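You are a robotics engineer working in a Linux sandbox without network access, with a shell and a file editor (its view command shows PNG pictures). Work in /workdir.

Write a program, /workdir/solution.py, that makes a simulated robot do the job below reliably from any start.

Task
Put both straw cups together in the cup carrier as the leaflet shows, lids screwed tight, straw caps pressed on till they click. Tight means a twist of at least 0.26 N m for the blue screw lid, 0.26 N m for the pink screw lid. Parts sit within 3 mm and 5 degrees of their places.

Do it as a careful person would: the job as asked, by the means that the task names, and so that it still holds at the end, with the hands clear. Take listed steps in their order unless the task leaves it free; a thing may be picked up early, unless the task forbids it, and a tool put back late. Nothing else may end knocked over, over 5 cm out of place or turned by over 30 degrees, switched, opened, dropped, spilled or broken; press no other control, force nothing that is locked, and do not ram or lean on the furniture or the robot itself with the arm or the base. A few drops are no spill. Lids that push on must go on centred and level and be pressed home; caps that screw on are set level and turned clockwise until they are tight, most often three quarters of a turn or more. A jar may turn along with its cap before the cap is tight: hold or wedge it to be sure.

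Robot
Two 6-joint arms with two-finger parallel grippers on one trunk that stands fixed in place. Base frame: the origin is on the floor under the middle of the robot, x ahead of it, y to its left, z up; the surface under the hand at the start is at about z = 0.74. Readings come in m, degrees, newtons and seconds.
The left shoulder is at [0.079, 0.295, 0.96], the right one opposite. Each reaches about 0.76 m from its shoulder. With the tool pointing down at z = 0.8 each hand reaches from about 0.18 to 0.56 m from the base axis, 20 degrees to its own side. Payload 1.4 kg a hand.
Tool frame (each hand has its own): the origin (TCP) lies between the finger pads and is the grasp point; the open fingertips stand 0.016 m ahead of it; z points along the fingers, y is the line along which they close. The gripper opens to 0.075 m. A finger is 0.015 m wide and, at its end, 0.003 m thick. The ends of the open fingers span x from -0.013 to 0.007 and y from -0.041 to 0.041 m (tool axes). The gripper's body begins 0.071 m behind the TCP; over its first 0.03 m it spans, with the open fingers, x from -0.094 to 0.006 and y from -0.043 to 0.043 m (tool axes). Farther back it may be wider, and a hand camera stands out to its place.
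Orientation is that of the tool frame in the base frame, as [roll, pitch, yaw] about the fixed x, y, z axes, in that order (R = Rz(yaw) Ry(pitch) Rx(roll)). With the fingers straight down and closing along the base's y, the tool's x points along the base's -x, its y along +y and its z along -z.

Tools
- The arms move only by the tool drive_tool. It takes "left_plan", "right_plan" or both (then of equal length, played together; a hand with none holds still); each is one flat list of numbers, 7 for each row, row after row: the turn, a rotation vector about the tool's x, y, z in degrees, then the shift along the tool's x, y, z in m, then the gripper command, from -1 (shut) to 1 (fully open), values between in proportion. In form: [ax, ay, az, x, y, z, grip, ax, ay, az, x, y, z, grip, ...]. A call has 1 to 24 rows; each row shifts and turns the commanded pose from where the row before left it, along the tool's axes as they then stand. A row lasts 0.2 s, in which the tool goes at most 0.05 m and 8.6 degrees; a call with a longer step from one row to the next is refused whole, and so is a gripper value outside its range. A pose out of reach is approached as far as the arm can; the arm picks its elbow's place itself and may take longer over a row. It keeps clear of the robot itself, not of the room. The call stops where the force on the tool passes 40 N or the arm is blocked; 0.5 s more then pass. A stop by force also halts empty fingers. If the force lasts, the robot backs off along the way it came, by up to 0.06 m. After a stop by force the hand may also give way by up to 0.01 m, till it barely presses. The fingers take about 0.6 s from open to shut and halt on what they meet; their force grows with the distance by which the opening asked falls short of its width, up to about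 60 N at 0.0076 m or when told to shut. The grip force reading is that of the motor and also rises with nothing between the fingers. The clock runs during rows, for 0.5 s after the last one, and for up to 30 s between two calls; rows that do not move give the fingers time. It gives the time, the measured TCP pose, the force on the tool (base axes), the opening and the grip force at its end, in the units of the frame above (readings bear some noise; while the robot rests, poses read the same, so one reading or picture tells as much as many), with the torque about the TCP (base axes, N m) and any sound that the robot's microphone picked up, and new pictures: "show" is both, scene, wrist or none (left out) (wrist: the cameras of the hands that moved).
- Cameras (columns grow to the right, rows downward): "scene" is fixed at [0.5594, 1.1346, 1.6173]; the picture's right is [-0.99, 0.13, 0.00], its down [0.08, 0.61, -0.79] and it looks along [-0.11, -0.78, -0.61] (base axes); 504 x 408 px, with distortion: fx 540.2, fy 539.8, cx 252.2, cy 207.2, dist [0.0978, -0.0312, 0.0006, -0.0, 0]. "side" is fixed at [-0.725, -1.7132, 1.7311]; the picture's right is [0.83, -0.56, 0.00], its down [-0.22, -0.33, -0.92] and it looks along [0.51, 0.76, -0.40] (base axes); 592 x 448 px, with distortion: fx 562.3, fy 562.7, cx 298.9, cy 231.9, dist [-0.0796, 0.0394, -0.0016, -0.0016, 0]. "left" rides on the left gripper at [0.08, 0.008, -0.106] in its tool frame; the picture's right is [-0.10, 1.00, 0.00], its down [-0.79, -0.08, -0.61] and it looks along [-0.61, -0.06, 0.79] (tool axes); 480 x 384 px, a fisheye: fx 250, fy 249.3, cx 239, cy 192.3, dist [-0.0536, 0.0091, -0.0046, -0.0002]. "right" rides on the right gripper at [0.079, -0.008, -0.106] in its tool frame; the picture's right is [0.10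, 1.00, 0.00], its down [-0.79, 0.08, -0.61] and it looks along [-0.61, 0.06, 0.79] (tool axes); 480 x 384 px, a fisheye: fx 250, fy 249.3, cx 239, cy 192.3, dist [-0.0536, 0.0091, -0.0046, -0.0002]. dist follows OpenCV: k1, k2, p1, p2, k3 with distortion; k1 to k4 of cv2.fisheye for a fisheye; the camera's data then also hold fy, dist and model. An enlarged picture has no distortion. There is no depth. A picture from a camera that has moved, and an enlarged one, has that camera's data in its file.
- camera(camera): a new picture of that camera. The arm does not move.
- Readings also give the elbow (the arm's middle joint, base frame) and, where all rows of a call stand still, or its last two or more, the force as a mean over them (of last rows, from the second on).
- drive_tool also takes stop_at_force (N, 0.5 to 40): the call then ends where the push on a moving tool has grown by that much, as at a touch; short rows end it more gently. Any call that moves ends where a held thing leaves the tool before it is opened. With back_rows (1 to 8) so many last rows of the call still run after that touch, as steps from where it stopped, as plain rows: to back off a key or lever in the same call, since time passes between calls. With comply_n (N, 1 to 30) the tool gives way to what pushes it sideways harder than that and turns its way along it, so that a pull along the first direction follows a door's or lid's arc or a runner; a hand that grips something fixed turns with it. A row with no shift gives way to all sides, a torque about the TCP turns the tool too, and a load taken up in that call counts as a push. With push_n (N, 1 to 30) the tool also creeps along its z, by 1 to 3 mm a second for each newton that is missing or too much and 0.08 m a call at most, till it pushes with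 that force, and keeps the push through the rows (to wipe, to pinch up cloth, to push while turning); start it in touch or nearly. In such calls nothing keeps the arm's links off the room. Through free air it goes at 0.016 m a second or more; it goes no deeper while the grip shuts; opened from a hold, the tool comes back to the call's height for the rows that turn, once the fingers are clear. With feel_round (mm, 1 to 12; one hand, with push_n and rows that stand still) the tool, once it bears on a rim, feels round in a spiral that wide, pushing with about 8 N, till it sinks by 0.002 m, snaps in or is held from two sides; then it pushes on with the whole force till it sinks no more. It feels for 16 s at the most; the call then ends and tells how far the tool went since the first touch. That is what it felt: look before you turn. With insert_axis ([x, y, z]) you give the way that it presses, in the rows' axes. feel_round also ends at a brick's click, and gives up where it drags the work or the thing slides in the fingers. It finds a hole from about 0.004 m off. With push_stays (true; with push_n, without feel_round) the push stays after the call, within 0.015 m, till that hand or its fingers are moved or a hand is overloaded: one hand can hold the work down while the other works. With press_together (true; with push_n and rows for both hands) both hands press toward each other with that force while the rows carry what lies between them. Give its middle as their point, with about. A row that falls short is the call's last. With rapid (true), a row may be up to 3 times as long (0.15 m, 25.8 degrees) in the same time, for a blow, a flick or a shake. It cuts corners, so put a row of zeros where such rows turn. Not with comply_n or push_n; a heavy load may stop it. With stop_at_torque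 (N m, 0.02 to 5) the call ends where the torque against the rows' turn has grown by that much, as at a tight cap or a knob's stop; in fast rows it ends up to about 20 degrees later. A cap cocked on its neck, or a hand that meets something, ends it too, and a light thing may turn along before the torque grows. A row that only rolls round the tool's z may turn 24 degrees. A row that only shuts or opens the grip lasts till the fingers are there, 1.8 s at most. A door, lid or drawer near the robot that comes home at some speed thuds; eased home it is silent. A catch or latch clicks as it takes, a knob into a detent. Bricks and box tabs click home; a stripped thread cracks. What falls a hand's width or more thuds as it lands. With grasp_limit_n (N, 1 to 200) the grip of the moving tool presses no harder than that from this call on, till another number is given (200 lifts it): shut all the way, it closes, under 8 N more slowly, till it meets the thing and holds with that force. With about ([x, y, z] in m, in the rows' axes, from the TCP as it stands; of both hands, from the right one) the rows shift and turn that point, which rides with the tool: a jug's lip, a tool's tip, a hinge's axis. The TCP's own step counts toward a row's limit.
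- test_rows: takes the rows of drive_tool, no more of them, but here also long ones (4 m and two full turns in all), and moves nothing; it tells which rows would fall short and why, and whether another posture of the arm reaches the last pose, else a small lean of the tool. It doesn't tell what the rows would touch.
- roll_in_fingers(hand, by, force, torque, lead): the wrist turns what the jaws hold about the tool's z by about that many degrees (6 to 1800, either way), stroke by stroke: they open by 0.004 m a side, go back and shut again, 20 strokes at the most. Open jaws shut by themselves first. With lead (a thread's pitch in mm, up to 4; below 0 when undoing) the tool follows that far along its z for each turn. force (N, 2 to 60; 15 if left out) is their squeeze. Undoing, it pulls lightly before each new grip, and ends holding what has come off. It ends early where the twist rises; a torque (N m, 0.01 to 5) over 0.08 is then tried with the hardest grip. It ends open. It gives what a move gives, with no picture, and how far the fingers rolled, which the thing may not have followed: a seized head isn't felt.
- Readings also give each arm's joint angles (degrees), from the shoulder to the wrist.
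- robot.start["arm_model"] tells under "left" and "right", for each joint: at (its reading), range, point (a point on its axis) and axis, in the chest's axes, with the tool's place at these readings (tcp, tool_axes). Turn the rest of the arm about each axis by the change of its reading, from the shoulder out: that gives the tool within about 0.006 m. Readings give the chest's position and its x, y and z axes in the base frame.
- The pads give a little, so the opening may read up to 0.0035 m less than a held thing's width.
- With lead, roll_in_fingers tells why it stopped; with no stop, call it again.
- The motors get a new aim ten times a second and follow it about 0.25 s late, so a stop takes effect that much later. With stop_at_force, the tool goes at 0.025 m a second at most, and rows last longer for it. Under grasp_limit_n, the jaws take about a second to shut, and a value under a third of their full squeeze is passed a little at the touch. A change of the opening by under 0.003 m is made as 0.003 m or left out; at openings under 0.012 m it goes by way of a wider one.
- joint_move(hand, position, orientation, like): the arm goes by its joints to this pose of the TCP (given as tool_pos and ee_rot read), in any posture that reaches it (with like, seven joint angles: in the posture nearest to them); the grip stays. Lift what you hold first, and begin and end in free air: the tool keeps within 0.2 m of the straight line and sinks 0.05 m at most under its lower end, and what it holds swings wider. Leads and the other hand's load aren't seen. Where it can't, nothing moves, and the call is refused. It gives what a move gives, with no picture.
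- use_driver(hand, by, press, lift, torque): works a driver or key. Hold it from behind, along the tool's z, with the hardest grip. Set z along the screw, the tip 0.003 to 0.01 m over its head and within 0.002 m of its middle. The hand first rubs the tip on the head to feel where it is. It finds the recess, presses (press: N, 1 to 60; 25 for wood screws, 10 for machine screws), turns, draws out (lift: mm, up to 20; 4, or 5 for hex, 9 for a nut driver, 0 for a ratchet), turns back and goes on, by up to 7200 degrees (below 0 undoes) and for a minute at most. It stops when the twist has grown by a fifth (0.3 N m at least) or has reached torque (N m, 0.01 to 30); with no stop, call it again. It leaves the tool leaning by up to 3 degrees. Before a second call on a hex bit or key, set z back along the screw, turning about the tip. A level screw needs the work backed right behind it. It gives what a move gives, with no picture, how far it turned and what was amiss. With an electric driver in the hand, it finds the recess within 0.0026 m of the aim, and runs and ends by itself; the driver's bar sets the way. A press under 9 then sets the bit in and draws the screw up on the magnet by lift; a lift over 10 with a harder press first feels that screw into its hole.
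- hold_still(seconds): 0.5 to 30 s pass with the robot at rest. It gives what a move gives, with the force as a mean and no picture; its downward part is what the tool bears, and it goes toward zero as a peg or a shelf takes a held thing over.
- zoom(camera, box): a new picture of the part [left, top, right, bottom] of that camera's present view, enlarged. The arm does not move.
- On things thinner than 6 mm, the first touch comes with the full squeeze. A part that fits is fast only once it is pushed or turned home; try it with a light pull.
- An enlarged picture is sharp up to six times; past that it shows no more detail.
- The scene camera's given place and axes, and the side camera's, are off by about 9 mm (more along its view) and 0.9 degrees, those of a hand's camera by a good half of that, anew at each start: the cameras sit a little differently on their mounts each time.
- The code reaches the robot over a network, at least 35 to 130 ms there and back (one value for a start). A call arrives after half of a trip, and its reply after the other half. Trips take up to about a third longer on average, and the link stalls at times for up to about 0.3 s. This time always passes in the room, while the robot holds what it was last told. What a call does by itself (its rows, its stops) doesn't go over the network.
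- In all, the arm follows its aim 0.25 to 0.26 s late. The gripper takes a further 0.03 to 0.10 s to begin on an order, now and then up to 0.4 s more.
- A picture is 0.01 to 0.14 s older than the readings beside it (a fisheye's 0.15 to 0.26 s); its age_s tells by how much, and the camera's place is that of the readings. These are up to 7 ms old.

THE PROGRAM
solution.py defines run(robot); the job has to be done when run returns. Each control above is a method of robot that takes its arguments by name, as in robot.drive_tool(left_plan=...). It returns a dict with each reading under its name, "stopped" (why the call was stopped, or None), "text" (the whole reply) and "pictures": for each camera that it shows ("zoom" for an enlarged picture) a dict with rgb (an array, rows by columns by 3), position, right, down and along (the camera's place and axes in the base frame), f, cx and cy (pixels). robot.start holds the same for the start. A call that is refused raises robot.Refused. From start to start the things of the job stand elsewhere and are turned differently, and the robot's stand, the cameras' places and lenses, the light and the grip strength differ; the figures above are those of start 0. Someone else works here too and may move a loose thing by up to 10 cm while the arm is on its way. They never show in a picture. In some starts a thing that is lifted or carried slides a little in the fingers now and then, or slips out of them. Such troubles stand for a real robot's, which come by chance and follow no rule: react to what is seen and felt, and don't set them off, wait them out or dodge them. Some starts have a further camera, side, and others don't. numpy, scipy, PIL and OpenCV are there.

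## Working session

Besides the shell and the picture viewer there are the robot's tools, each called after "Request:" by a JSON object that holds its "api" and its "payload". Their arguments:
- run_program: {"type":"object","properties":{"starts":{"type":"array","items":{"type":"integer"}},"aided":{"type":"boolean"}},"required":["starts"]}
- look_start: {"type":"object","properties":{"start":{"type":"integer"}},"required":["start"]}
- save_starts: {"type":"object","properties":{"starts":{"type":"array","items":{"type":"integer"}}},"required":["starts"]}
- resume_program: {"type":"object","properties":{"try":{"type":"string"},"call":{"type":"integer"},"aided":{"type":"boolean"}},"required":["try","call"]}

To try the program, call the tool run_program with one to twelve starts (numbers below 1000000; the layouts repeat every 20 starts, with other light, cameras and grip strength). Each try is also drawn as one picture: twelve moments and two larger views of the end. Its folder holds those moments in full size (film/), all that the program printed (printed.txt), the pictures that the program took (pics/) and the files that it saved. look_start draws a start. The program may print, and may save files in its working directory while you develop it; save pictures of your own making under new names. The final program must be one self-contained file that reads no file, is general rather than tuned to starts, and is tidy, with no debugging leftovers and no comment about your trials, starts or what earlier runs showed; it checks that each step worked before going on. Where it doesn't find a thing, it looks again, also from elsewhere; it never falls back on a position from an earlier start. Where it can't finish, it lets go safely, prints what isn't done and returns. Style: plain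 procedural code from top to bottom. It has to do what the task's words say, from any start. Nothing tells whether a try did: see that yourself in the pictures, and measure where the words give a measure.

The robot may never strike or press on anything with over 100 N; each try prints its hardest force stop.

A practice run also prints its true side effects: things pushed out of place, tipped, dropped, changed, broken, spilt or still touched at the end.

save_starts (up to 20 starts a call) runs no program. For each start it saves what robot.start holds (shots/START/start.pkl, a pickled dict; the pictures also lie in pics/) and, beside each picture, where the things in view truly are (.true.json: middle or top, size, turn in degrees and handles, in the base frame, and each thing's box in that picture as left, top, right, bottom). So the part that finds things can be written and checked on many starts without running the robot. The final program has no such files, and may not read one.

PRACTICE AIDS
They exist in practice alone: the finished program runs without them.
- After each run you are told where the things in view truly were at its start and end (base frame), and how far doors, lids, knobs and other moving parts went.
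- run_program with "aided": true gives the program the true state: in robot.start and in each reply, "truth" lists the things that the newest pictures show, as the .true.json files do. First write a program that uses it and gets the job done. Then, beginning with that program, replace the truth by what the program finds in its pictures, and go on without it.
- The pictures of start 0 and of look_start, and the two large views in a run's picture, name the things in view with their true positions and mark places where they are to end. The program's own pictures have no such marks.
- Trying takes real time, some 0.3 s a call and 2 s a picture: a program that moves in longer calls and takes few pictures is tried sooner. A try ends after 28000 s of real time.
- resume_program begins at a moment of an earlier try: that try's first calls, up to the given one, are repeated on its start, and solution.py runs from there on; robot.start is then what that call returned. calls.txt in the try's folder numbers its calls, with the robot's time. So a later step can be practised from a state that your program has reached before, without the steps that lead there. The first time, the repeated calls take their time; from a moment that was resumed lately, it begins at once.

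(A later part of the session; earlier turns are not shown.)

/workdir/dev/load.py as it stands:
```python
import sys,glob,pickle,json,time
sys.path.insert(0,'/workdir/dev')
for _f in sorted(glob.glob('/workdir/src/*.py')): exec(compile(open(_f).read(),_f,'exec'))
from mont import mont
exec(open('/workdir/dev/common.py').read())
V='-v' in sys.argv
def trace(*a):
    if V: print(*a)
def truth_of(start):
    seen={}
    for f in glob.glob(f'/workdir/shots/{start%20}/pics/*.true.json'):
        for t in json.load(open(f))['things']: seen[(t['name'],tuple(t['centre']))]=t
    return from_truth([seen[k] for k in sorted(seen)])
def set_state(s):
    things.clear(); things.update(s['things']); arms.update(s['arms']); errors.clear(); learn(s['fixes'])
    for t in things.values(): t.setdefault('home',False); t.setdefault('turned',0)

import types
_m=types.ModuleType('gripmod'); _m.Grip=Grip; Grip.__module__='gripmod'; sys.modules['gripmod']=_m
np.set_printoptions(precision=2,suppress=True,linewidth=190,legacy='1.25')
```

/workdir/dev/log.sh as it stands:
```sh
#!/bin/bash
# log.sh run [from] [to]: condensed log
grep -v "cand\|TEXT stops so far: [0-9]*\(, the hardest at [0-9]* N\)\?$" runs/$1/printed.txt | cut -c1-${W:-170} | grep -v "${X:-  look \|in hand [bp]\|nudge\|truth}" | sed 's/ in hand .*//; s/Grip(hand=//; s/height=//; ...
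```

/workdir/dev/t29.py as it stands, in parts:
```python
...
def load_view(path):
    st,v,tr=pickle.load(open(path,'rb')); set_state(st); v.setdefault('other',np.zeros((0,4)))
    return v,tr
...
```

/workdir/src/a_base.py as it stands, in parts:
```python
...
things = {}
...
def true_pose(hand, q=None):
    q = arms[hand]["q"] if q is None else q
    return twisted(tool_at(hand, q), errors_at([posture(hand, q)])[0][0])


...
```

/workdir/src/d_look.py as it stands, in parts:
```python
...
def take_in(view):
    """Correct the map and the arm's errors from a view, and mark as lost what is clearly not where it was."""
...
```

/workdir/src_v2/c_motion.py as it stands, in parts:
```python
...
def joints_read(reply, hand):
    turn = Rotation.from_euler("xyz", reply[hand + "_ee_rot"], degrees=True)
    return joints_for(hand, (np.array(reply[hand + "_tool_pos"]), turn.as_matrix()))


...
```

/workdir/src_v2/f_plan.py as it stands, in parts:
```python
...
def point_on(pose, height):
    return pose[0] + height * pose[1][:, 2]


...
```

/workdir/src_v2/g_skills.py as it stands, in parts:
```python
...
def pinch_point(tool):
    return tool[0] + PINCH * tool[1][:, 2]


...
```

```bash
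cd /workdir; export OMP_NUM_THREADS=1 OPENBLAS_NUM_THREADS=1; X='TEXT' W=170 dev/log.sh 020_start45 | sed -n '/\[470 /,/\[554 /p' | head -70;  python3 dev/t43.py 020_start45 482:0:blue_straw:115:25 516:0:pink_straw:115:25 482:1:blue_straw:10:25 516:1:pink_straw:10:25
```

```text
[470 543s] STATE pink lid False
        truth pink screw lid [0.453, -0.193] z0.83 yaw -66 t0
[470 543s] settled? pink lid [ 3.92 -1.    0.1 ] 1.8
[470 543s] STATE pink lid True
        truth pink screw lid [0.453, -0.193] z0.83 yaw -66 t0
[470 543s] plan blue straw 0.2 'right', 0.1245, tilt=20) 15 None
[473 550s]   look r innov [ 0.3 -0.5  0.1 -0.9 -0.3 -1.2] carrier:35/1.0 stand:139/0.8 bcap:58/1.0 pcap:34/0.6 bbumper:31/0.5 bstraw:158/1.0 pstraw:122/0.9 blid:59/1.0 pl
[475 552s]   look r innov [ 0.2 -0.   0.1  0.6  0.2  0.3] carrier:34/1.0 stand:95/0.9 bcap:33/1.0 pcap:35/0.9 bbumper:33/0.5 bstraw:77/1.0 pstraw:79/0.9 blid:45/1.0 plid:
[482 559s]   
[482 559s]   look r innov [ 0.1 -0.1  0.1  0.1  0.9 -0.8] carrier:39/1.0 stand:149/0.7 bstraw:108/1.0 bcap:32/1.0 pcap:34/0.6 bbumper:32/0.6 pstraw:77/0.8 blid:61/1.0 pli
[485 562s]   
[485 562s]   look r innov [-0.1 -0.1  0.1  0.7 -1.5 -2.4] carrier:121/1.0 stand:89/0.8 bstraw:82/0.9 bcap:46/1.0 pcap:34/0.6 bbumper:99/0.5 pbumper:20/0.7 pstraw:79/0.9 b
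[485 562s] align blue straw [-2.24 -0.93 14.29] 0.4
        truth blue straw [0.45, -0.091] z0.881 yaw 36 t1 | blue screw lid [0.452, -0.089] z0.831 yaw -67 t0
[486 563s]    nudge [0.69 0.01 6.47] [ 0.    0.    0.13  0.    0.   -0.2 ]
[487 564s]    nudge [ 0.65 -0.56  6.37] [ 0.    0.    0.06  0.    0.   -0.51]
[488 565s]    nudge [0.43 0.   5.98] [ 0.    0.    0.08  0.    0.   -0.13]
[491 566s]   look r innov [ 0.1 -0.1  0.1 -0.3  0.  -0.2] carrier:109/0.9 stand:86/0.8 bstraw:82/0.9 bcap:51/0.9 pcap:34/0.5 bbumper:93/0.5 pbumper:10/0.9 pstraw:79/0.9 b
[491 566s] align blue straw [0.61 0.43 5.79] 0.4
        truth blue straw [0.451, -0.09] z0.873 yaw 35 t0 | blue screw lid [0.452, -0.089] z0.831 yaw -67 t0
[491 566s]    nudge [0.61 0.43 5.79] [0.   0.   0.16 0.   0.   0.  ]
[492 567s]    nudge [-0.61 -0.23  3.68] [ 0.   0.   0.  -0.1  0.   0. ]
[493 568s]    nudge [-0.59 -0.12  3.58] [ 0.    0.    0.   -0.09  0.    0.11]
[496 569s]   look r innov [-0.  -0.   0.  -0.2 -0.2 -0.4] carrier:111/1.0 stand:86/0.8 bstraw:82/0.9 bcap:51/0.8 pcap:34/0.6 bbumper:93/0.5 pstraw:79/1.0 blid:178/0.8 pli
[496 569s] align blue straw [-0.08 -0.12  3.43] 0.2
        truth blue straw [0.45, -0.091] z0.871 yaw 35 t1 | blue screw lid [0.452, -0.089] z0.831 yaw -67 t0
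[499 571s]   look r innov [-0.2  0.1 -0.2  1.6  1.2  0.7] carrier:97/0.9 stand:86/0.8 bstraw:66/0.9 bcap:62/0.9 pcap:34/0.6 bbumper:79/0.4 pstraw:79/0.9 blid:179/0.7 plid
[499 571s] entering blue straw [-0.91 -0.73 -3.76] [-0.6 -0.1 -0.2]
        truth blue straw [0.45, -0.091] z0.864 yaw 36 t1 | blue screw lid [0.452, -0.089] z0.831 yaw -67 t0
[502 572s]   look r innov [-0.1  0.2 -0.1  0.5  0.6  0.3] carrier:89/0.9 stand:85/0.8 bstraw:61/0.8 bcap:64/0.9 pcap:34/0.6 bbumper:65/0.5 pstraw:79/1.0 bbasket:39/0.5 bl
[502 572s] entering blue straw [ -0.06   1.65 -15.61] [5.3 3.3 1.8]
        truth blue straw [0.451, -0.088] z0.851 yaw 36 t0 | blue screw lid [0.451, -0.089] z0.831 yaw -67 t0
[503 575s] down blue straw [1.14 2.08 0.06] [0.4 0.2 2. ]
[507 578s]   look r innov [-0.   0.1  0.1  0.3 -0.   0.1] carrier:86/1.0 stand:80/0.9 bcap:60/0.9 pcap:35/0.6 bbumper:52/0.6 pbumper:17/0.6 pstraw:80/1.0 bbasket:20/0.1 b
[507 578s] STATE blue straw False
        truth blue straw [0.452, -0.089] z0.777 yaw 38 t0
[507 578s] settled? blue straw [-0.38  0.15  0.78] 0.4
[507 578s] STATE blue straw True
        truth blue straw [0.452, -0.089] z0.777 yaw 38 t0
[507 578s] plan pink straw 0.2 'right', 0.1245, tilt=20) 0 None
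[510 582s]   look r innov [ 0.2  0.1  0.2  1.2  1.4 -1.1] carrier:43/1.0 stand:143/0.8 bcap:33/1.0 pcap:45/0.7 pstraw:162/0.9 plid:17/0.5 
[512 584s]   look r innov [-0.   0.2 -0.2  0.7 -1.2 -0.8] carrier:26/1.0 stand:103/1.0 bcap:34/1.0 pcap:34/0.8 pstraw:79/0.9 plid:23/0.9 
[516 588s]   
[516 588s]   look r innov [-0.  -0.2 -0.1  0.4 -0.4  1.2] carrier:36/1.0 stand:143/0.8 bcap:33/1.0 pstraw:113/1.0 pcap:33/0.8 plid:15/0.4 
[519 591s]   
[519 591s]   look r innov [ 0.4  0.1 -0.3  0.5 -0.2  0.6] carrier:173/0.9 stand:79/0.9 bcap:33/1.0 pstraw:86/0.9 pcap:35/0.5 bbumper:64/0.5 pbumper:62/0.6 bbasket:26/0.4 
[519 591s] align pink straw [-4.92  2.04 16.95] 1.0
        truth pink straw [0.453, -0.191] z0.876 yaw 29 t1 | pink screw lid [0.453, -0.193] z0.831 yaw -66 t0
[521 593s]    nudge [ 0.   -0.54  6.03] [ 0.    0.    0.    0.    0.   -0.32]
[522 594s]    nudge [-0.2   0.45  5.63] [0.  0.  0.  0.  0.  0.3]
[523 595s]    nudge [1.18 0.4  4.77] [0.   0.   0.26 0.   0.   0.05]
[526 596s]    missing {'blue basket': (27, 0.3)}
[526 596s]   look r innov [-0.1  0.   0.1  0.4  0.3  0.3] carrier:178/0.9 stand:86/0.7 bcap:33/1.0 pstraw:86/0.9 pcap:35/0.6 bbumper:75/0.5 pbumper:58/0.6 blid:71/1.0 pba
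[526 596s] align pink straw [1.09 0.56 4.94] 0.3
        truth pink straw [0.456, -0.192] z0.864 yaw 29 t1 | pink screw lid [0.453, -0.193] z0.831 yaw -66 t0
[526 596s]    nudge [1.09 0.56 4.94] [0.   0.   0.25 0.   0.   0.16]
[527 598s]    nudge [-1.17 -0.42  2.86] [ 0.    0.    0.   -0.19  0.    0.  ]
[528 598s]    nudge [-1.14 -0.32  2.76] [ 0.    0.    0.   -0.19  0.    0.  ]
[531 599s]    missing {'blue basket': (27, 0.3)}
[531 599s]   look r innov [-0.  -0.  -0.   0.1  0.  -0.1] carrier:180/0.9 stand:84/0.7 bcap:33/1.0 pstraw:84/1.0 pcap:35/0.6 bbumper:67/0.5 pbumper:62/0.6 blid:72/1.0 pba
[531 599s] align pink straw [-1.23 -0.14  2.67] 0.1
        truth pink straw [0.454, -0.192] z0.862 yaw 29 t1 | pink screw lid [0.453, -0.193] z0.831 yaw -66 t0
[531 599s]    nudge [-1.23 -0.14  2.67] [ 0.    0.    0.   -0.19  0.    0.11]
[532 601s]    nudge [-1.23 -0.14  2.67] [ 0.    0.    0.   -0.19  0.    0.11]
[533 602s]    nudge [2.4  0.18 3.07] [ 0.    0.    0.    0.37  0.   -0.27]
[536 603s]    missing {'pink basket': (63, 0.27)}
[536 603s]   look r innov [-0.1 -0.   0.  -0.1  0.5  0.2] carrier:175/0.9 stand:81/0.8 bcap:33/1.0 pstraw:85/1.0 pcap:35/0.7 bbumper:53/0.5 pbumper:62/0.7 bbasket:28/0.3 
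[536 603s] align pink straw [-1.68  1.04  2.6 ] 0.2
        truth pink straw [0.453, -0.191] z0.862 yaw 29 t1 | pink screw lid [0.453, -0.193] z0.831 yaw -66 t0
[536 603s]    nudge [-1.68  1.04  2.6 ] [ 0.    0.   -0.29  0.    0.    0.89]
```

View /workdir/v/s.jpg

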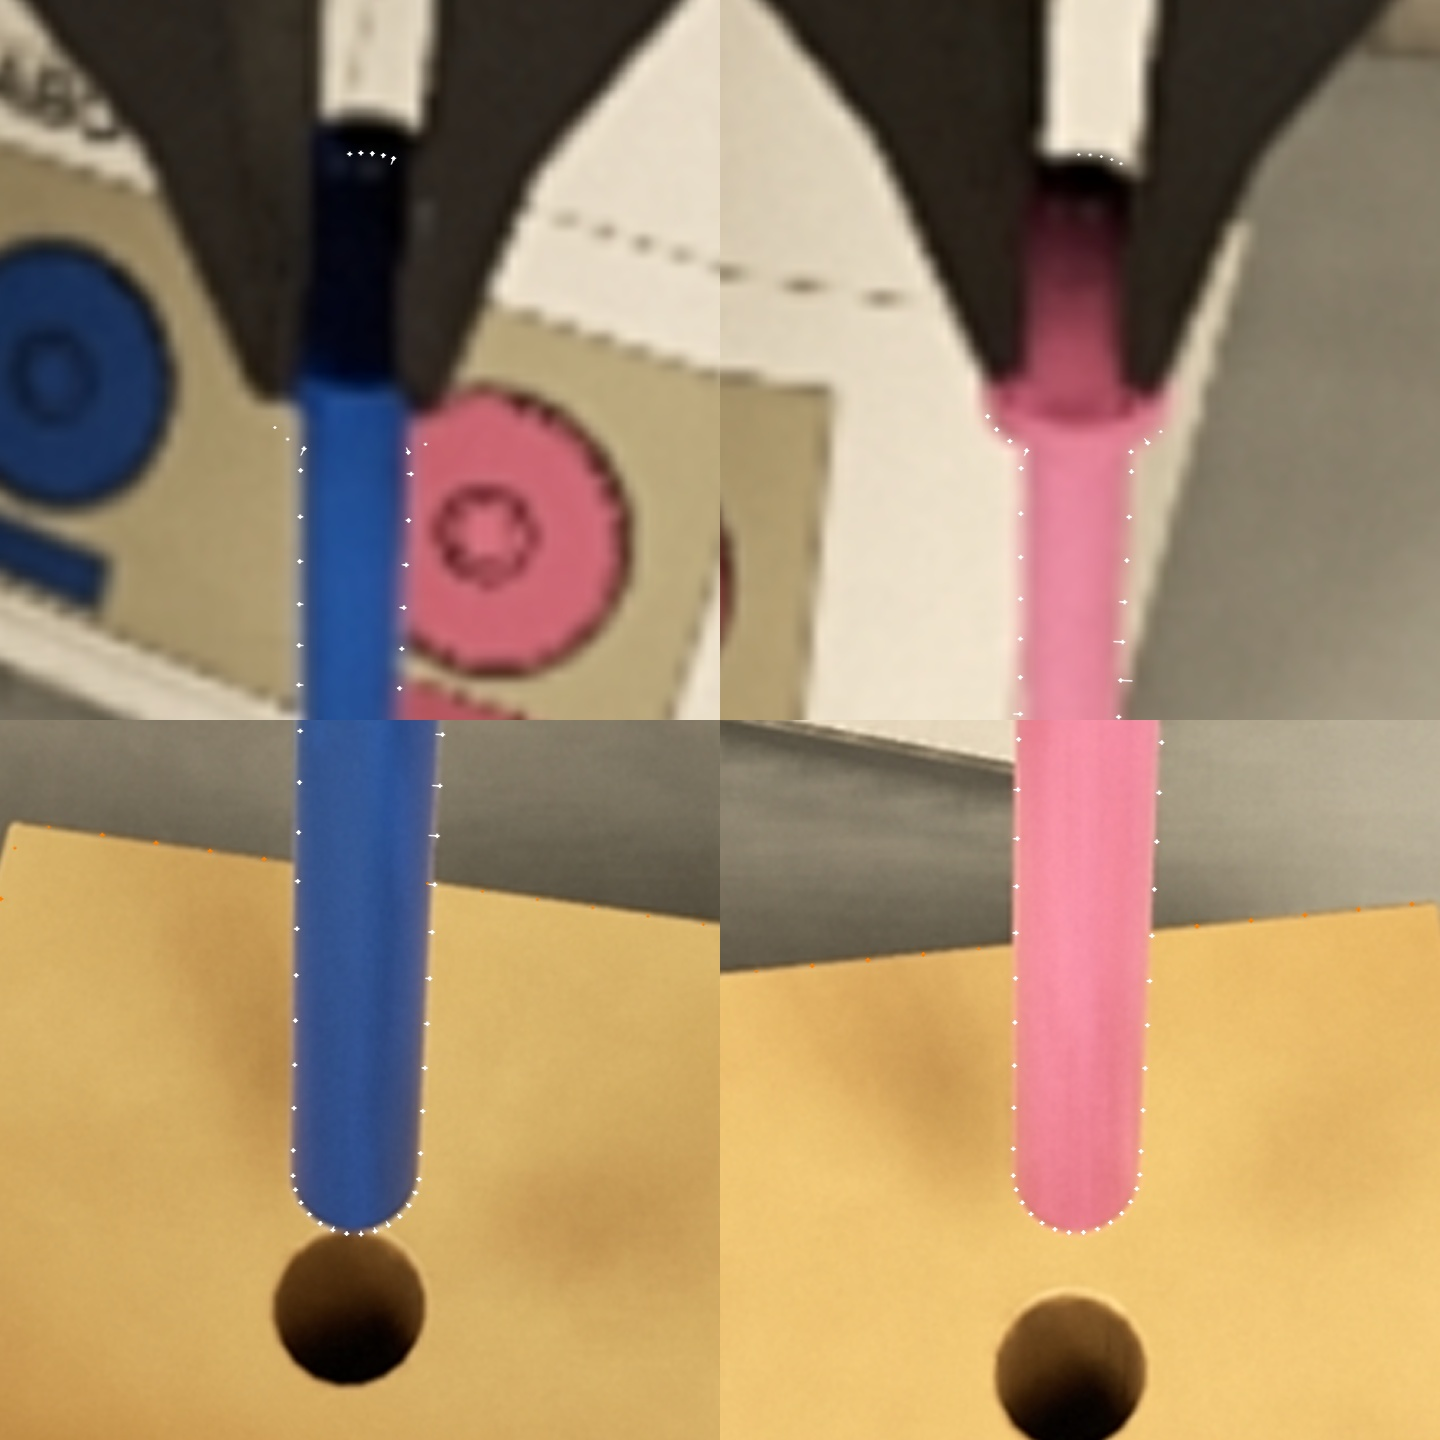

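```bash
cd /workdir; export OMP_NUM_THREADS=1 OPENBLAS_NUM_THREADS=1; cat > /tmp/x.py <<'P'
exec(open('/workdir/dev/t29.py').read())
L=pickle.load(open('/workdir/runs/020_start45/log.pkl','rb'))
for a,b in ((474,482),(511,516)):
  v,tr=load_view(f'/workdir/runs/020_start45/view_{a+1}.pkl'); take_in(v); name='blue straw' if a<500 else 'pink straw'
  print(things[name]['pose'], point_on(things[name]['pose'],.1245)*1000,[t for t in tr if t['name']==name])
  for n,nm,r,aim in L:
    if a<=n<=b and 'right_tool_pos' in r:
        q=joints_read(r,'right'); print(n,nm,r['time_s'],1000*pinch_point(true_pose('right',q)),r['right_finger_gap'],r['right_ft_force'],(aim['right']-q).round(2))
  v,tr=load_view(f'/workdir/runs/020_start45/view_{b}.pkl'); take_in(v); print(1000*pinch_point(v['tool']),[t for t in tr if t['name']==name])
P
python3 /tmp/x.py; python3 dev/t43.py 020_start45 475:0:blue_straw:115:45 512:0:pink_straw:115:45 
```

```text
(array([ 0.55, -0.19,  0.74]), array([[ 1.  , -0.  ,  0.01],
       [ 0.  ,  1.  ,  0.01],
       [-0.01, -0.01,  1.  ]])) [ 552.26 -187.11  867.95] [{'name': 'blue straw', 'centre': [0.555, -0.178, 0.81], 'size': [0.014, 0.014, 0.13], 'yaw': 13.0, 'tilt': 0, 'foot_top_z': [0.745, 0.875]}]
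474 drive_tool 552.0 [ 548.57 -187.7   862.01] 0.0268 [3.0, 0.0, 1.1] [ 0.37  0.52 -1.05  0.51 -0.52 -0.3 ]
476 drive_tool 553.1 [ 551.74 -187.21  871.28] 0.0268 [-6.7, -1.7, -0.7] [ 0.34  0.58  0.4  -0.63 -0.51  0.25]
477 drive_tool 554.1 [ 552.48 -187.3   865.22] 0.0268 [5.0, 1.9, 0.5] [ 0.31 -0.81  0.16  0.   -0.48 -0.17]
478 drive_tool 555.0 [ 550.02 -187.38  866.26] 0.0268 [-0.6, -1.9, -2.3] [ 0.22 -1.16 -0.73  0.15 -0.26 -0.17]
479 drive_tool 557.2 [ 550.88 -187.39  871.03] 0.007 [-1.4, -0.5, -2.8] [ 0.22 -0.78 -0.25 -0.09 -0.2  -0.21]
480 drive_tool 558.9 [ 551.24 -188.27  918.24] 0.007 [-5.6, -1.5, -2.6] [ 0.2   0.65 -1.1   0.93  0.15  0.25]
[ 552.16 -188.11  918.22] [{'name': 'blue straw', 'centre': [0.558, -0.177, 0.86], 'size': [0.014, 0.014, 0.13], 'yaw': 21.0, 'tilt': 3, 'foot_top_z': [0.794, 0.925]}]
(array([ 0.56, -0.25,  0.74]), array([[ 1.  ,  0.  , -0.01],
       [-0.  ,  1.  , -0.  ],
       [ 0.01,  0.  ,  1.  ]])) [ 563.69 -246.65  868.79] [{'name': 'pink straw', 'centre': [0.569, -0.237, 0.81], 'size': [0.014, 0.014, 0.13], 'yaw': 14.0, 'tilt': 0, 'foot_top_z': [0.745, 0.875]}]
511 drive_tool 583.9 [ 564.42 -246.95  868.79] 0.026 [13.7, 1.5, 1.3] [-0.08 -0.97 -0.05  0.07 -0.28  0.  ]
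513 drive_tool 586.4 [ 563.91 -247.05  868.  ] 0.0067 [1.4, 0.4, -0.1] [-0.05 -0.96  0.1  -0.24 -0.33 -0.02]
514 drive_tool 588.2 [ 564.37 -246.69  920.49] 0.0067 [-6.0, -1.4, -1.5] [-0.2   0.73 -0.14  0.14 -0.06  0.28]
[ 565.17 -246.99  921.65] [{'name': 'pink straw', 'centre': [0.571, -0.237, 0.863], 'size': [0.014, 0.014, 0.13], 'yaw': 13.0, 'tilt': 0, 'foot_top_z': [0.798, 0.928]}]
```

View /workdir/v/s.jpg

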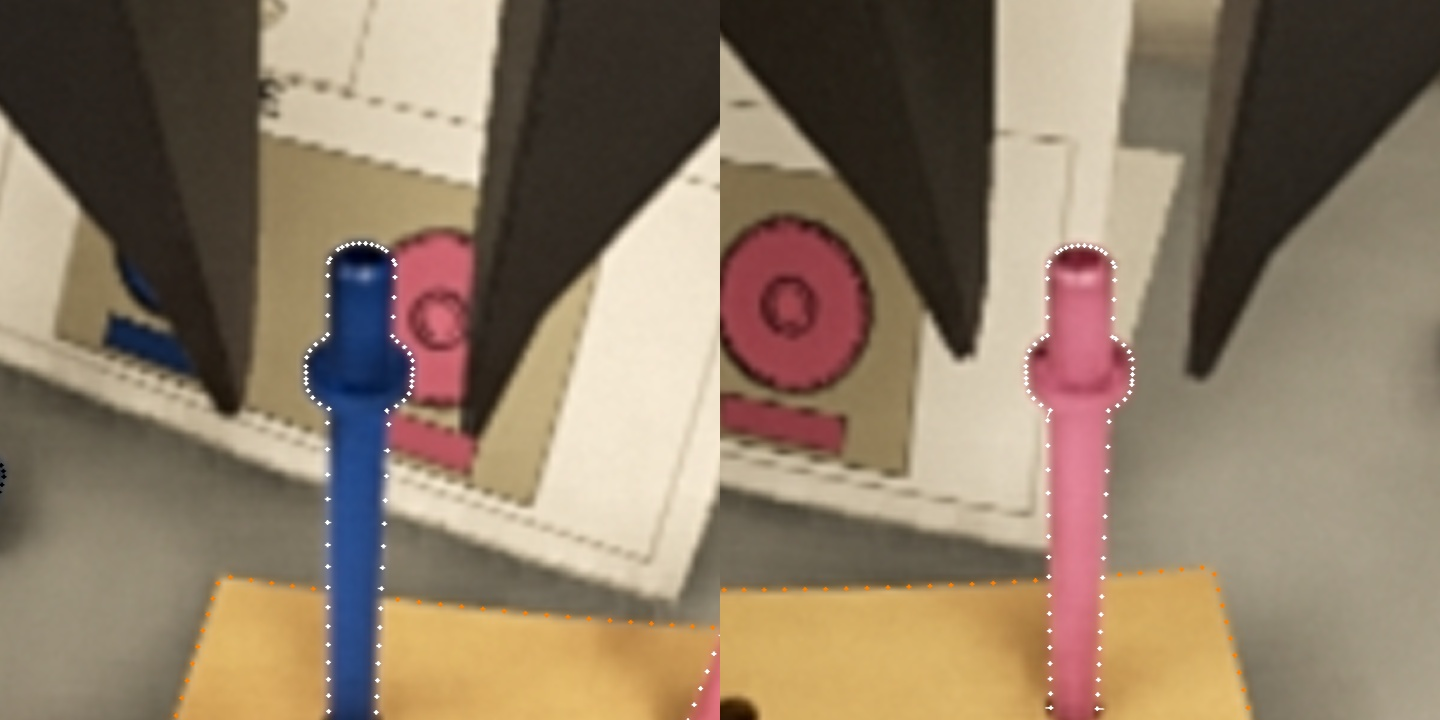

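```bash
cd /workdir; export OMP_NUM_THREADS=1 OPENBLAS_NUM_THREADS=1; X='TEXT' W=150 dev/log.sh 020_start45 | sed -n '/\[554 /,$p' | grep -v "nudge\|cand" | head -50; ls runs/020_start45 | grep 'view_5[5-9]\|view_6' | tr '\n' ' '; ls runs/012_start5 runs/012_start5/pics | head -50
```

```text
[554 617s]    missing {'blue basket': (37, 0.16)}
[554 617s]   look r innov [-0.2 -0.  -0.3  1.1  1.1  0.1] carrier:152/0.9 stand:78/0.9 bcap:46/0.7 pcap:34/0.7 bbumper:57/0.5 pbumper:35/0.6 blid:75/1
[554 617s] STATE pink straw False
        truth pink straw [0.453, -0.193] z0.777 yaw 28 t1
[554 617s] settled? pink straw [-1.16  0.21  1.19] 1.2
[554 617s] STATE pink straw True
        truth pink straw [0.453, -0.193] z0.777 yaw 28 t1
[557 620s]   look r innov [-0.2  0.1 -0.3  1.3 -0.5  1. ] stand:59/0.8 pcap:34/0.7 blid:69/0.7 bstraw:40/0.9 LOST ['blue cap']
[557 620s] plan blue cap 21.3 'left', 0.011, tilt=130, skew=120) 0 [0.41 0.08 0.75]
[561 630s]    missing {'blue lid': (25, 0.12)}
[561 630s]   look l innov [ 0.3  0.  -0.6  0.7  3.4  2.1] carrier:73/1.0 stand:106/0.9 bcap:82/1.0 pcap:19/1.0 bbumper:16/0.8 pbumper:30/0.5 plid:30/0
[564 634s]   look l innov [ 0.2  0.  -0.2 -4.4  2.5  1. ] carrier:37/0.9 stand:96/0.5 bcap:38/0.9 bbumper:13/1.0 pbumper:16/0.8 
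blue cap: the fingers missed it
[574 654s]    missing {'blue straw': (54, 0.19)}
[574 654s]   look r innov [ 0.1 -0.1 -0.2 -0.7 -0.1  0.2] stand:55/0.4 pcap:30/0.7 blid:79/0.7 LOST ['blue cap']
[574 654s] plan blue cap 21.6 'left', 0.011, tilt=130, skew=120) 0 [0.4  0.09 0.75]
[578 665s]   look l innov [ 0.1  0.2 -0.2  1.6 -0.2 -0.1] stand:106/0.3 bcap:57/0.9 pcap:26/0.9 
[581 670s]   look l innov [ 0.3  0.  -0.3 -1.7 -1.3  0.5] stand:106/0.3 bcap:42/1.0 pcap:18/0.9 
blue cap: the fingers missed it
[591 692s]   look r innov [-0.4 -0.  -0.4 -0.2  0.6  0.2] stand:53/0.4 pcap:31/0.4 blid:62/0.8 bstraw:48/1.0 LOST ['blue cap']
[591 692s] plan blue cap 21.9 'left', 0.011, tilt=130, skew=120) 0 [0.4  0.09 0.75]
[595 703s]   look l innov [-0.3 -0.3  0.4 -0.2 -0.5  5.5] stand:102/0.4 bcap:32/1.0 pcap:26/0.8 
[598 706s]   look l innov [-0.5  0.1  0.1  2.4  2.1 -3.3] carrier:32/0.9 stand:106/0.5 bcap:40/0.9 bbumper:11/0.7 pbumper:16/0.6 
blue cap: the fingers missed it
[608 727s]   look r innov [-0.5  0.   0.1 -0.9  1.1 -0.2] stand:49/0.3 pcap:25/0.6 blid:57/0.8 bstraw:44/1.0 LOST ['blue cap']
[608 727s] plan blue cap 21.9 'left', 0.011, tilt=130, skew=120) 0 [0.4  0.09 0.75]
[612 738s]   look l innov [ 0.2  0.4  0.   1.3 -0.7 -1.2] stand:109/0.9 bcap:66/1.0 pcap:23/0.9 
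[615 743s]   look l innov [ 0.2  0.1  0.1 -0.6  0.2 -1.6] stand:106/0.9 bcap:42/1.0 pcap:21/1.0 
blue cap: the fingers missed it
[625 764s]   look r innov [ 0.2  0.2  0.3 -0.8  0.4  0.5] stand:57/0.8 pcap:30/0.7 blid:69/0.8 bstraw:40/1.0 LOST ['blue cap']
[625 764s] plan blue cap 21.5 'left', 0.011, tilt=130, skew=120) 0 [0.4  0.09 0.75]
[629 775s]   look l innov [ 0.   0.2 -0.1  0.6  0.3 -0.4] stand:100/0.8 bcap:39/1.0 pcap:26/1.0 
[632 780s]   look l innov [-0.4 -0.7  0.2  3.6 -2.6  8.6] carrier:56/1.0 stand:106/0.9 bcap:40/1.0 pcap:16/0.9 pbumper:16/0.8 
blue cap: stopped in row 1 (left hand): the arm was blocked; the commanded pose is now the measured one
[639 789s] real 4350
Traceback (most recent call last):
  File "solution.py", line 2121, in run
    try: f(robot)
         ~^^^^^^^
  File "solution.py", line 2139, in run
    resumed(robot,['/workdir/runs/019_start45/state_276.pkl','/workdir/runs/019_start40/state_311.pkl'],['blue lid','pink cap'])
    ~~~~~~~^^^^^^^^^^^^^^^^^^^^^^^^^^^^^^^^^^^^^^^^^^^^^^^^^^^^^^^^^^^^^^^^^^^^^^^^^^^^^^^^^^^^^^^^^^^^^^^^^^^^^^^^^^^^^^^^^^^^^
  File "solution.py", line 2137, in resumed
    path=min(paths,key=far); print('from',path,round(far(path),4)); go_on(robot,path,first)
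                                                                    ~~~~~^^^^^^^^^^^^^^^^^^
  File "solution.py", line 2128, in go_on
view_554.pkl view_557.pkl view_561.pkl view_564.pkl view_574.pkl view_578.pkl view_581.pkl view_591.pkl view_595.pkl view_598.pkl view_608.pkl view_612.pkl view_615.pkl view_625.pkl view_629.pkl view_632.pkl runs/012_start5:
calls.txt
film
film.png
log.pkl
look_185.jpg
look_196.jpg
look_199.jpg
look_201.jpg
look_207.jpg
look_212.jpg
look_217.jpg
look_222.jpg
look_227.jpg
look_234.jpg
look_238.jpg
look_243.jpg
look_247.jpg
look_249.jpg
look_251.jpg
look_254.jpg
look_263.jpg
look_266.jpg
look_268.jpg
look_276.jpg
look_281.jpg
look_286.jpg
look_291.jpg
look_294.jpg
look_300.jpg
look_303.jpg
look_305.jpg
look_324.jpg
pics
printed.txt
solution.py
state_196.pkl
state_204.pkl
state_205.pkl
state_254.pkl
state_263.pkl
state_273.pkl
state_274.pkl
state_294.pkl
state_300.pkl
state_307.pkl
view_185.pkl
view_196.pkl
view_199.pkl
view_201.pkl
```

```bash
cd /workdir; export OMP_NUM_THREADS=1 OPENBLAS_NUM_THREADS=1; python3 dev/t43.py 020_start45 561:1:blue_cap:12:22 578:1:blue_cap:12:22 612:1:blue_cap:12:22 473:1:blue_straw:120:22; grep -v "^ *$" runs/012_start5/printed.txt | tail -60 | cut -c1-200
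```

```text
[247 285s]   look r innov [ 0.1  0.   0.  -0.1 -0.   0.2] carrier:216/0.9 bbumper:145/0.9 bk1:158/0.5 bstraw:90/0.9 pbumper:88/0.5 pcup:107/0.4 pstraw:125/0.4 blid:127/0.8 bcap:42/1.0 plid:212/0.5 pca
[247 285s] align pink straw [-0.8  -0.26  0.1 ] 0.3 in hand [ 52.83   0.09 124.83]
[249 285s]   look r innov [ 0. -0.  0. -0. -0.  0.] carrier:216/0.9 bbumper:145/0.9 bk1:158/0.5 bstraw:90/0.9 pbumper:91/0.5 pcup:105/0.4 pstraw:125/0.4 blid:127/0.8 bcap:42/1.0 plid:212/0.6 pcap:42/0
[249 285s] align pink straw [-1.52 -0.49  0.12] 0.6 in hand [ 53.57   0.08 124.5 ]
[251 285s]   look r innov [ 0. -0. -0. -0. -0. -0.] carrier:216/0.9 bbumper:145/0.9 bk1:158/0.5 bstraw:90/0.9 pbumper:91/0.5 pcup:105/0.4 pstraw:125/0.4 blid:127/0.8 bcap:42/1.0 plid:212/0.6 pcap:42/0
[251 285s] align pink straw [-1.92 -0.64  0.06] 0.9 in hand [ 54.     0.06 124.31]
[252 288s] entering pink straw [-0.44  0.49 80.13] [3.6 0.8 2.1]
[253 291s] down pink straw [ 0.51 -0.55  0.74] [-0.4 -0.2  2.9]
[254 291s]   look r innov [-0.   0.  -0.  -0.4  0.5  0.1] carrier:241/1.0 bbumper:146/0.9 bk1:160/0.4 bstraw:26/1.0 pbumper:63/0.5 pcup:75/0.4 pstraw:35/0.6 blid:127/0.7 bcap:39/0.9 plid:112/0.7 pcap:
[254 291s]      truth ink straw [0.455, -0.193] z0.777 yaw 30 t1 | straw cap [0.717, -0.339] z0.74 yaw 11 t89 | screw lid [0.454, -0.193] z0.831 yaw -3 t0 | raw stand [0.562, -0.208] z0.74 yaw -77 t0
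[254 291s] STATE inserted
[255 293s] press 5 [0.84 0.73 0.16] 0.2 F [-2.6 -0.6  3.4] T [ 0.09 -0.14 -0.01] gap 0.0067 J6 1.1
[256 293s]      truth ink straw [0.455, -0.193] z0.777 yaw 30 t1 | straw cap [0.717, -0.339] z0.74 yaw 11 t89 | screw lid [0.454, -0.193] z0.83 yaw -3 t0 | raw stand [0.562, -0.208] z0.74 yaw -77 t0
[257 295s] press 15 [-3.37  1.52 -2.03] 0.5 F [-3.9 -1.  13. ] T [ 0.03 -0.11  0.01] gap 0.0067 J6 1.0
[258 295s]      truth ink straw [0.454, -0.193] z0.777 yaw 30 t1 | straw cap [0.717, -0.339] z0.74 yaw 11 t89 | screw lid [0.454, -0.193] z0.83 yaw -3 t0 | raw stand [0.562, -0.208] z0.74 yaw -77 t0
[263 300s]   look r innov [-0.1  0.1 -0.1 -0.2 -1.  -0.8] carrier:236/1.0 bbumper:146/0.9 bk1:158/0.4 bstraw:99/0.8 pbumper:64/0.7 pcup:70/0.3 pstraw:126/0.4 blid:127/0.8 bcap:82/0.9 plid:203/0.6 pcap
[263 300s]      truth ink straw [0.454, -0.194] z0.777 yaw 30 t0 | straw cap [0.717, -0.339] z0.74 yaw 11 t89 | screw lid [0.454, -0.193] z0.831 yaw -3 t0 | raw stand [0.562, -0.208] z0.74 yaw -77 t0
[263 300s] STATE straw in
[263 300s] pink cap {'hand': 'right', 'tilt': -45, 'height': 0.011, 'spin': -180, 'place_spin': -90, 'cost': 7.511705086913621}
[266 304s]   look r innov [ 0.3  0.5 -0.2 -2.2  2.2 -2.7] pcap:74/0.9 
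[268 306s]   look r innov [ 0.   0.1 -0.1 -0.9  0.3  0.2] pcap:42/0.9 
[273 314s] STATE picked
[274 320s] STATE fetched
[274 320s]      truth ink straw [0.454, -0.194] z0.777 yaw 30 t0 | straw cap [0.717, -0.339] z0.74 yaw 11 t89 | screw lid [0.454, -0.193] z0.831 yaw -3 t0
[276 320s]   look r innov [-0.3 -0.3  0.2  0.3  0.5  0. ] carrier:227/0.9 bbumper:145/0.8 bcup:229/0.6 bk1:26/0.4 bstraw:79/0.9 blid:26/1.0 bcap:42/1.0 plid:68/0.6 pcap:34/0.4 stand:44/1.0 
[276 320s] align pink cap [ 1.83 -1.66 11.81] 1.5 in hand [-4.2   0.26 15.02]
[281 324s]   look r innov [-0.   0.1 -0.2  0.6 -1.2 -0.7] carrier:232/0.9 bbumper:146/0.8 bcup:229/0.6 bstraw:79/0.9 blid:20/1.0 bcap:42/1.0 plid:79/0.6 pcap:35/0.3 stand:45/1.0 
[281 324s] align pink cap [ 1.48 -0.58 -0.81] 0.1 in hand [-4.19  0.23 14.96]
[286 328s]   look r innov [-0.1 -0.2 -0.   0.4 -0.2  0.4] carrier:241/0.9 bbumper:146/0.7 bcup:229/0.7 bstraw:79/0.8 blid:21/1.0 bcap:42/1.0 plid:75/0.6 pcap:34/0.4 stand:46/1.0 
[286 328s] align pink cap [ 1.12 -0.26 -0.46] 0.1 in hand [-4.17  0.25 14.89]
[291 331s]   look r innov [ 0.   0.1  0.1 -0.2  0.2 -0.3] carrier:245/0.9 bbumper:146/0.7 bcup:229/0.6 bk1:21/0.4 bstraw:79/0.9 blid:22/1.0 bcap:42/1.0 plid:79/0.6 pcap:35/0.4 stand:45/1.0 
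[291 331s] align pink cap [ 0.63 -0.27  0.31] 0.1 in hand [-4.2   0.36 14.79]
[292 333s] entering pink cap [-0.05  0.48  6.28] [-1.9  0.5  1.4]
[293 334s] down pink cap [ 0.72  0.07 -0.16] [-0.7  0.3  1.7]
[294 334s]   look r innov [ 0.  -0.  -0.1  0.1  0.1  0.6] carrier:203/1.0 bbumper:146/0.8 bcup:233/0.6 bstraw:79/0.9 bcap:42/0.9 plid:58/0.7 stand:47/1.0 
[294 334s]      truth ink straw [0.454, -0.193] z0.777 yaw 30 t0 | straw cap [0.454, -0.193] z0.892 yaw -90 t2 | screw lid [0.454, -0.193] z0.831 yaw -3 t0
[294 334s] STATE inserted
[295 337s] press [ 0.84  1.81 -0.05] 0.5 F [0.  0.4 3.5] T [ 0.01  0.04 -0.01] gap 0.017 J6 -77.9
[300 341s]   look r innov [-0.  -0.1 -0.2  0.2 -0.3 -0.6] carrier:304/1.0 bbumper:146/0.8 bcup:229/0.6 bk1:34/0.4 bstraw:79/0.8 blid:37/1.0 bcap:42/0.9 plid:185/0.4 stand:38/0.9 MISSING ['pink straw',
[300 341s]      truth ink straw [0.454, -0.193] z0.777 yaw 30 t0 | straw cap [0.454, -0.193] z0.892 yaw -91 t0 | screw lid [0.454, -0.193] z0.831 yaw -3 t0
[300 341s] STATE cap on
[303 345s]   look r innov [ 0.1  0.1  0.2  0.2 -2.1  0.1] carrier:315/0.9 bstraw:92/0.9 pbumper:94/0.6 pcup:38/0.4 bcap:42/0.9 plid:224/0.6 pcap:76/0.3 stand:47/0.7 MISSING ['pink straw']
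[305 347s]   look r innov [ 0.   0.   0.3  0.   1.3 -0.3] carrier:209/1.0 bstraw:82/0.9 pbumper:52/0.5 pcup:41/0.4 bcap:42/0.8 plid:110/0.7 pcap:38/0.6 stand:26/1.0 
[307 351s] STATE regripped
[308 353s] press 6 [ 0.11 -0.71 -0.67] 0.3 F [1.3 0.6 4.3] T [0.   0.02 0.  ] gap 0.0169 J6 -68.4
[309 353s]      truth ink straw [0.454, -0.193] z0.777 yaw 30 t0 | straw cap [0.454, -0.193] z0.892 yaw -92 t0 | screw lid [0.454, -0.193] z0.831 yaw -3 t0
[310 355s] press 12 [-0.57 -1.1  -2.17] 0.6 F [-1.5  0.2  9.2] T [-0.01 -0.04  0.04] gap 0.0169 J6 -68.5
[311 355s]      truth ink straw [0.454, -0.193] z0.776 yaw 30 t0 | straw cap [0.454, -0.193] z0.892 yaw -92 t0 | screw lid [0.454, -0.193] z0.83 yaw -3 t0
[312 357s] press 18 [-1.25 -1.19 -3.34] 0.7 F [-4.5 -0.4 13.8] T [ 0.06 -0.03 -0.01] gap 0.0169 J6 -68.4
[313 357s]      truth ink straw [0.454, -0.193] z0.776 yaw 30 t0 | straw cap [0.453, -0.193] z0.891 yaw -92 t0 | screw lid [0.454, -0.193] z0.83 yaw -3 t0
[314 359s]    TEXT heard: snap
[314 359s] press 24 [-1.06 -1.68 -4.96] 0.8 F [ 1.   0.2 20.3] T [0.04 0.02 0.02] gap 0.0169 J6 -68.4
[315 359s]      truth ink straw [0.453, -0.193] z0.776 yaw 30 t0 | straw cap [0.453, -0.193] z0.891 yaw -91 t0 | screw lid [0.454, -0.193] z0.83 yaw -3 t0
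[316 361s] press 30 [-2.75 -2.09 -7.6 ] 1.2 F [ 1.3 -0.6 26.3] T [ 0.04 -0.01 -0.03] gap 0.0169 J6 -68.3
[317 361s]      truth ink straw [0.453, -0.193] z0.776 yaw 30 t0 | straw cap [0.453, -0.193] z0.89 yaw -91 t0 | screw lid [0.454, -0.193] z0.83 yaw -3 t0
[318 363s] press 36 [ -4.03  -2.21 -11.92] 2.0 F [ 1.3  1.  30.6] T [ 0.05 -0.04 -0.02] gap 0.0169 J6 -68.3
[319 363s]      truth ink straw [0.453, -0.194] z0.776 yaw 30 t0 | straw cap [0.453, -0.193] z0.89 yaw -91 t0 | screw lid [0.454, -0.193] z0.83 yaw -3 t0
[324 368s]   look r innov [-0.  -0.1 -0.1  0.4 -0.3 -0.1] carrier:256/0.9 bstraw:81/0.9 pbumper:65/0.6 pcup:41/0.7 bcap:42/0.8 plid:245/0.5 stand:39/0.9 MISSING ['pink cap', 'pink straw']
[324 368s]      truth ink straw [0.453, -0.193] z0.777 yaw 30 t0 | straw cap [0.453, -0.193] z0.891 yaw -91 t0 | screw lid [0.454, -0.193] z0.831 yaw -3 t0 | pink cup [0.454, -0.193] z0.749 yaw 135 t0
[324 368s] real 602
```

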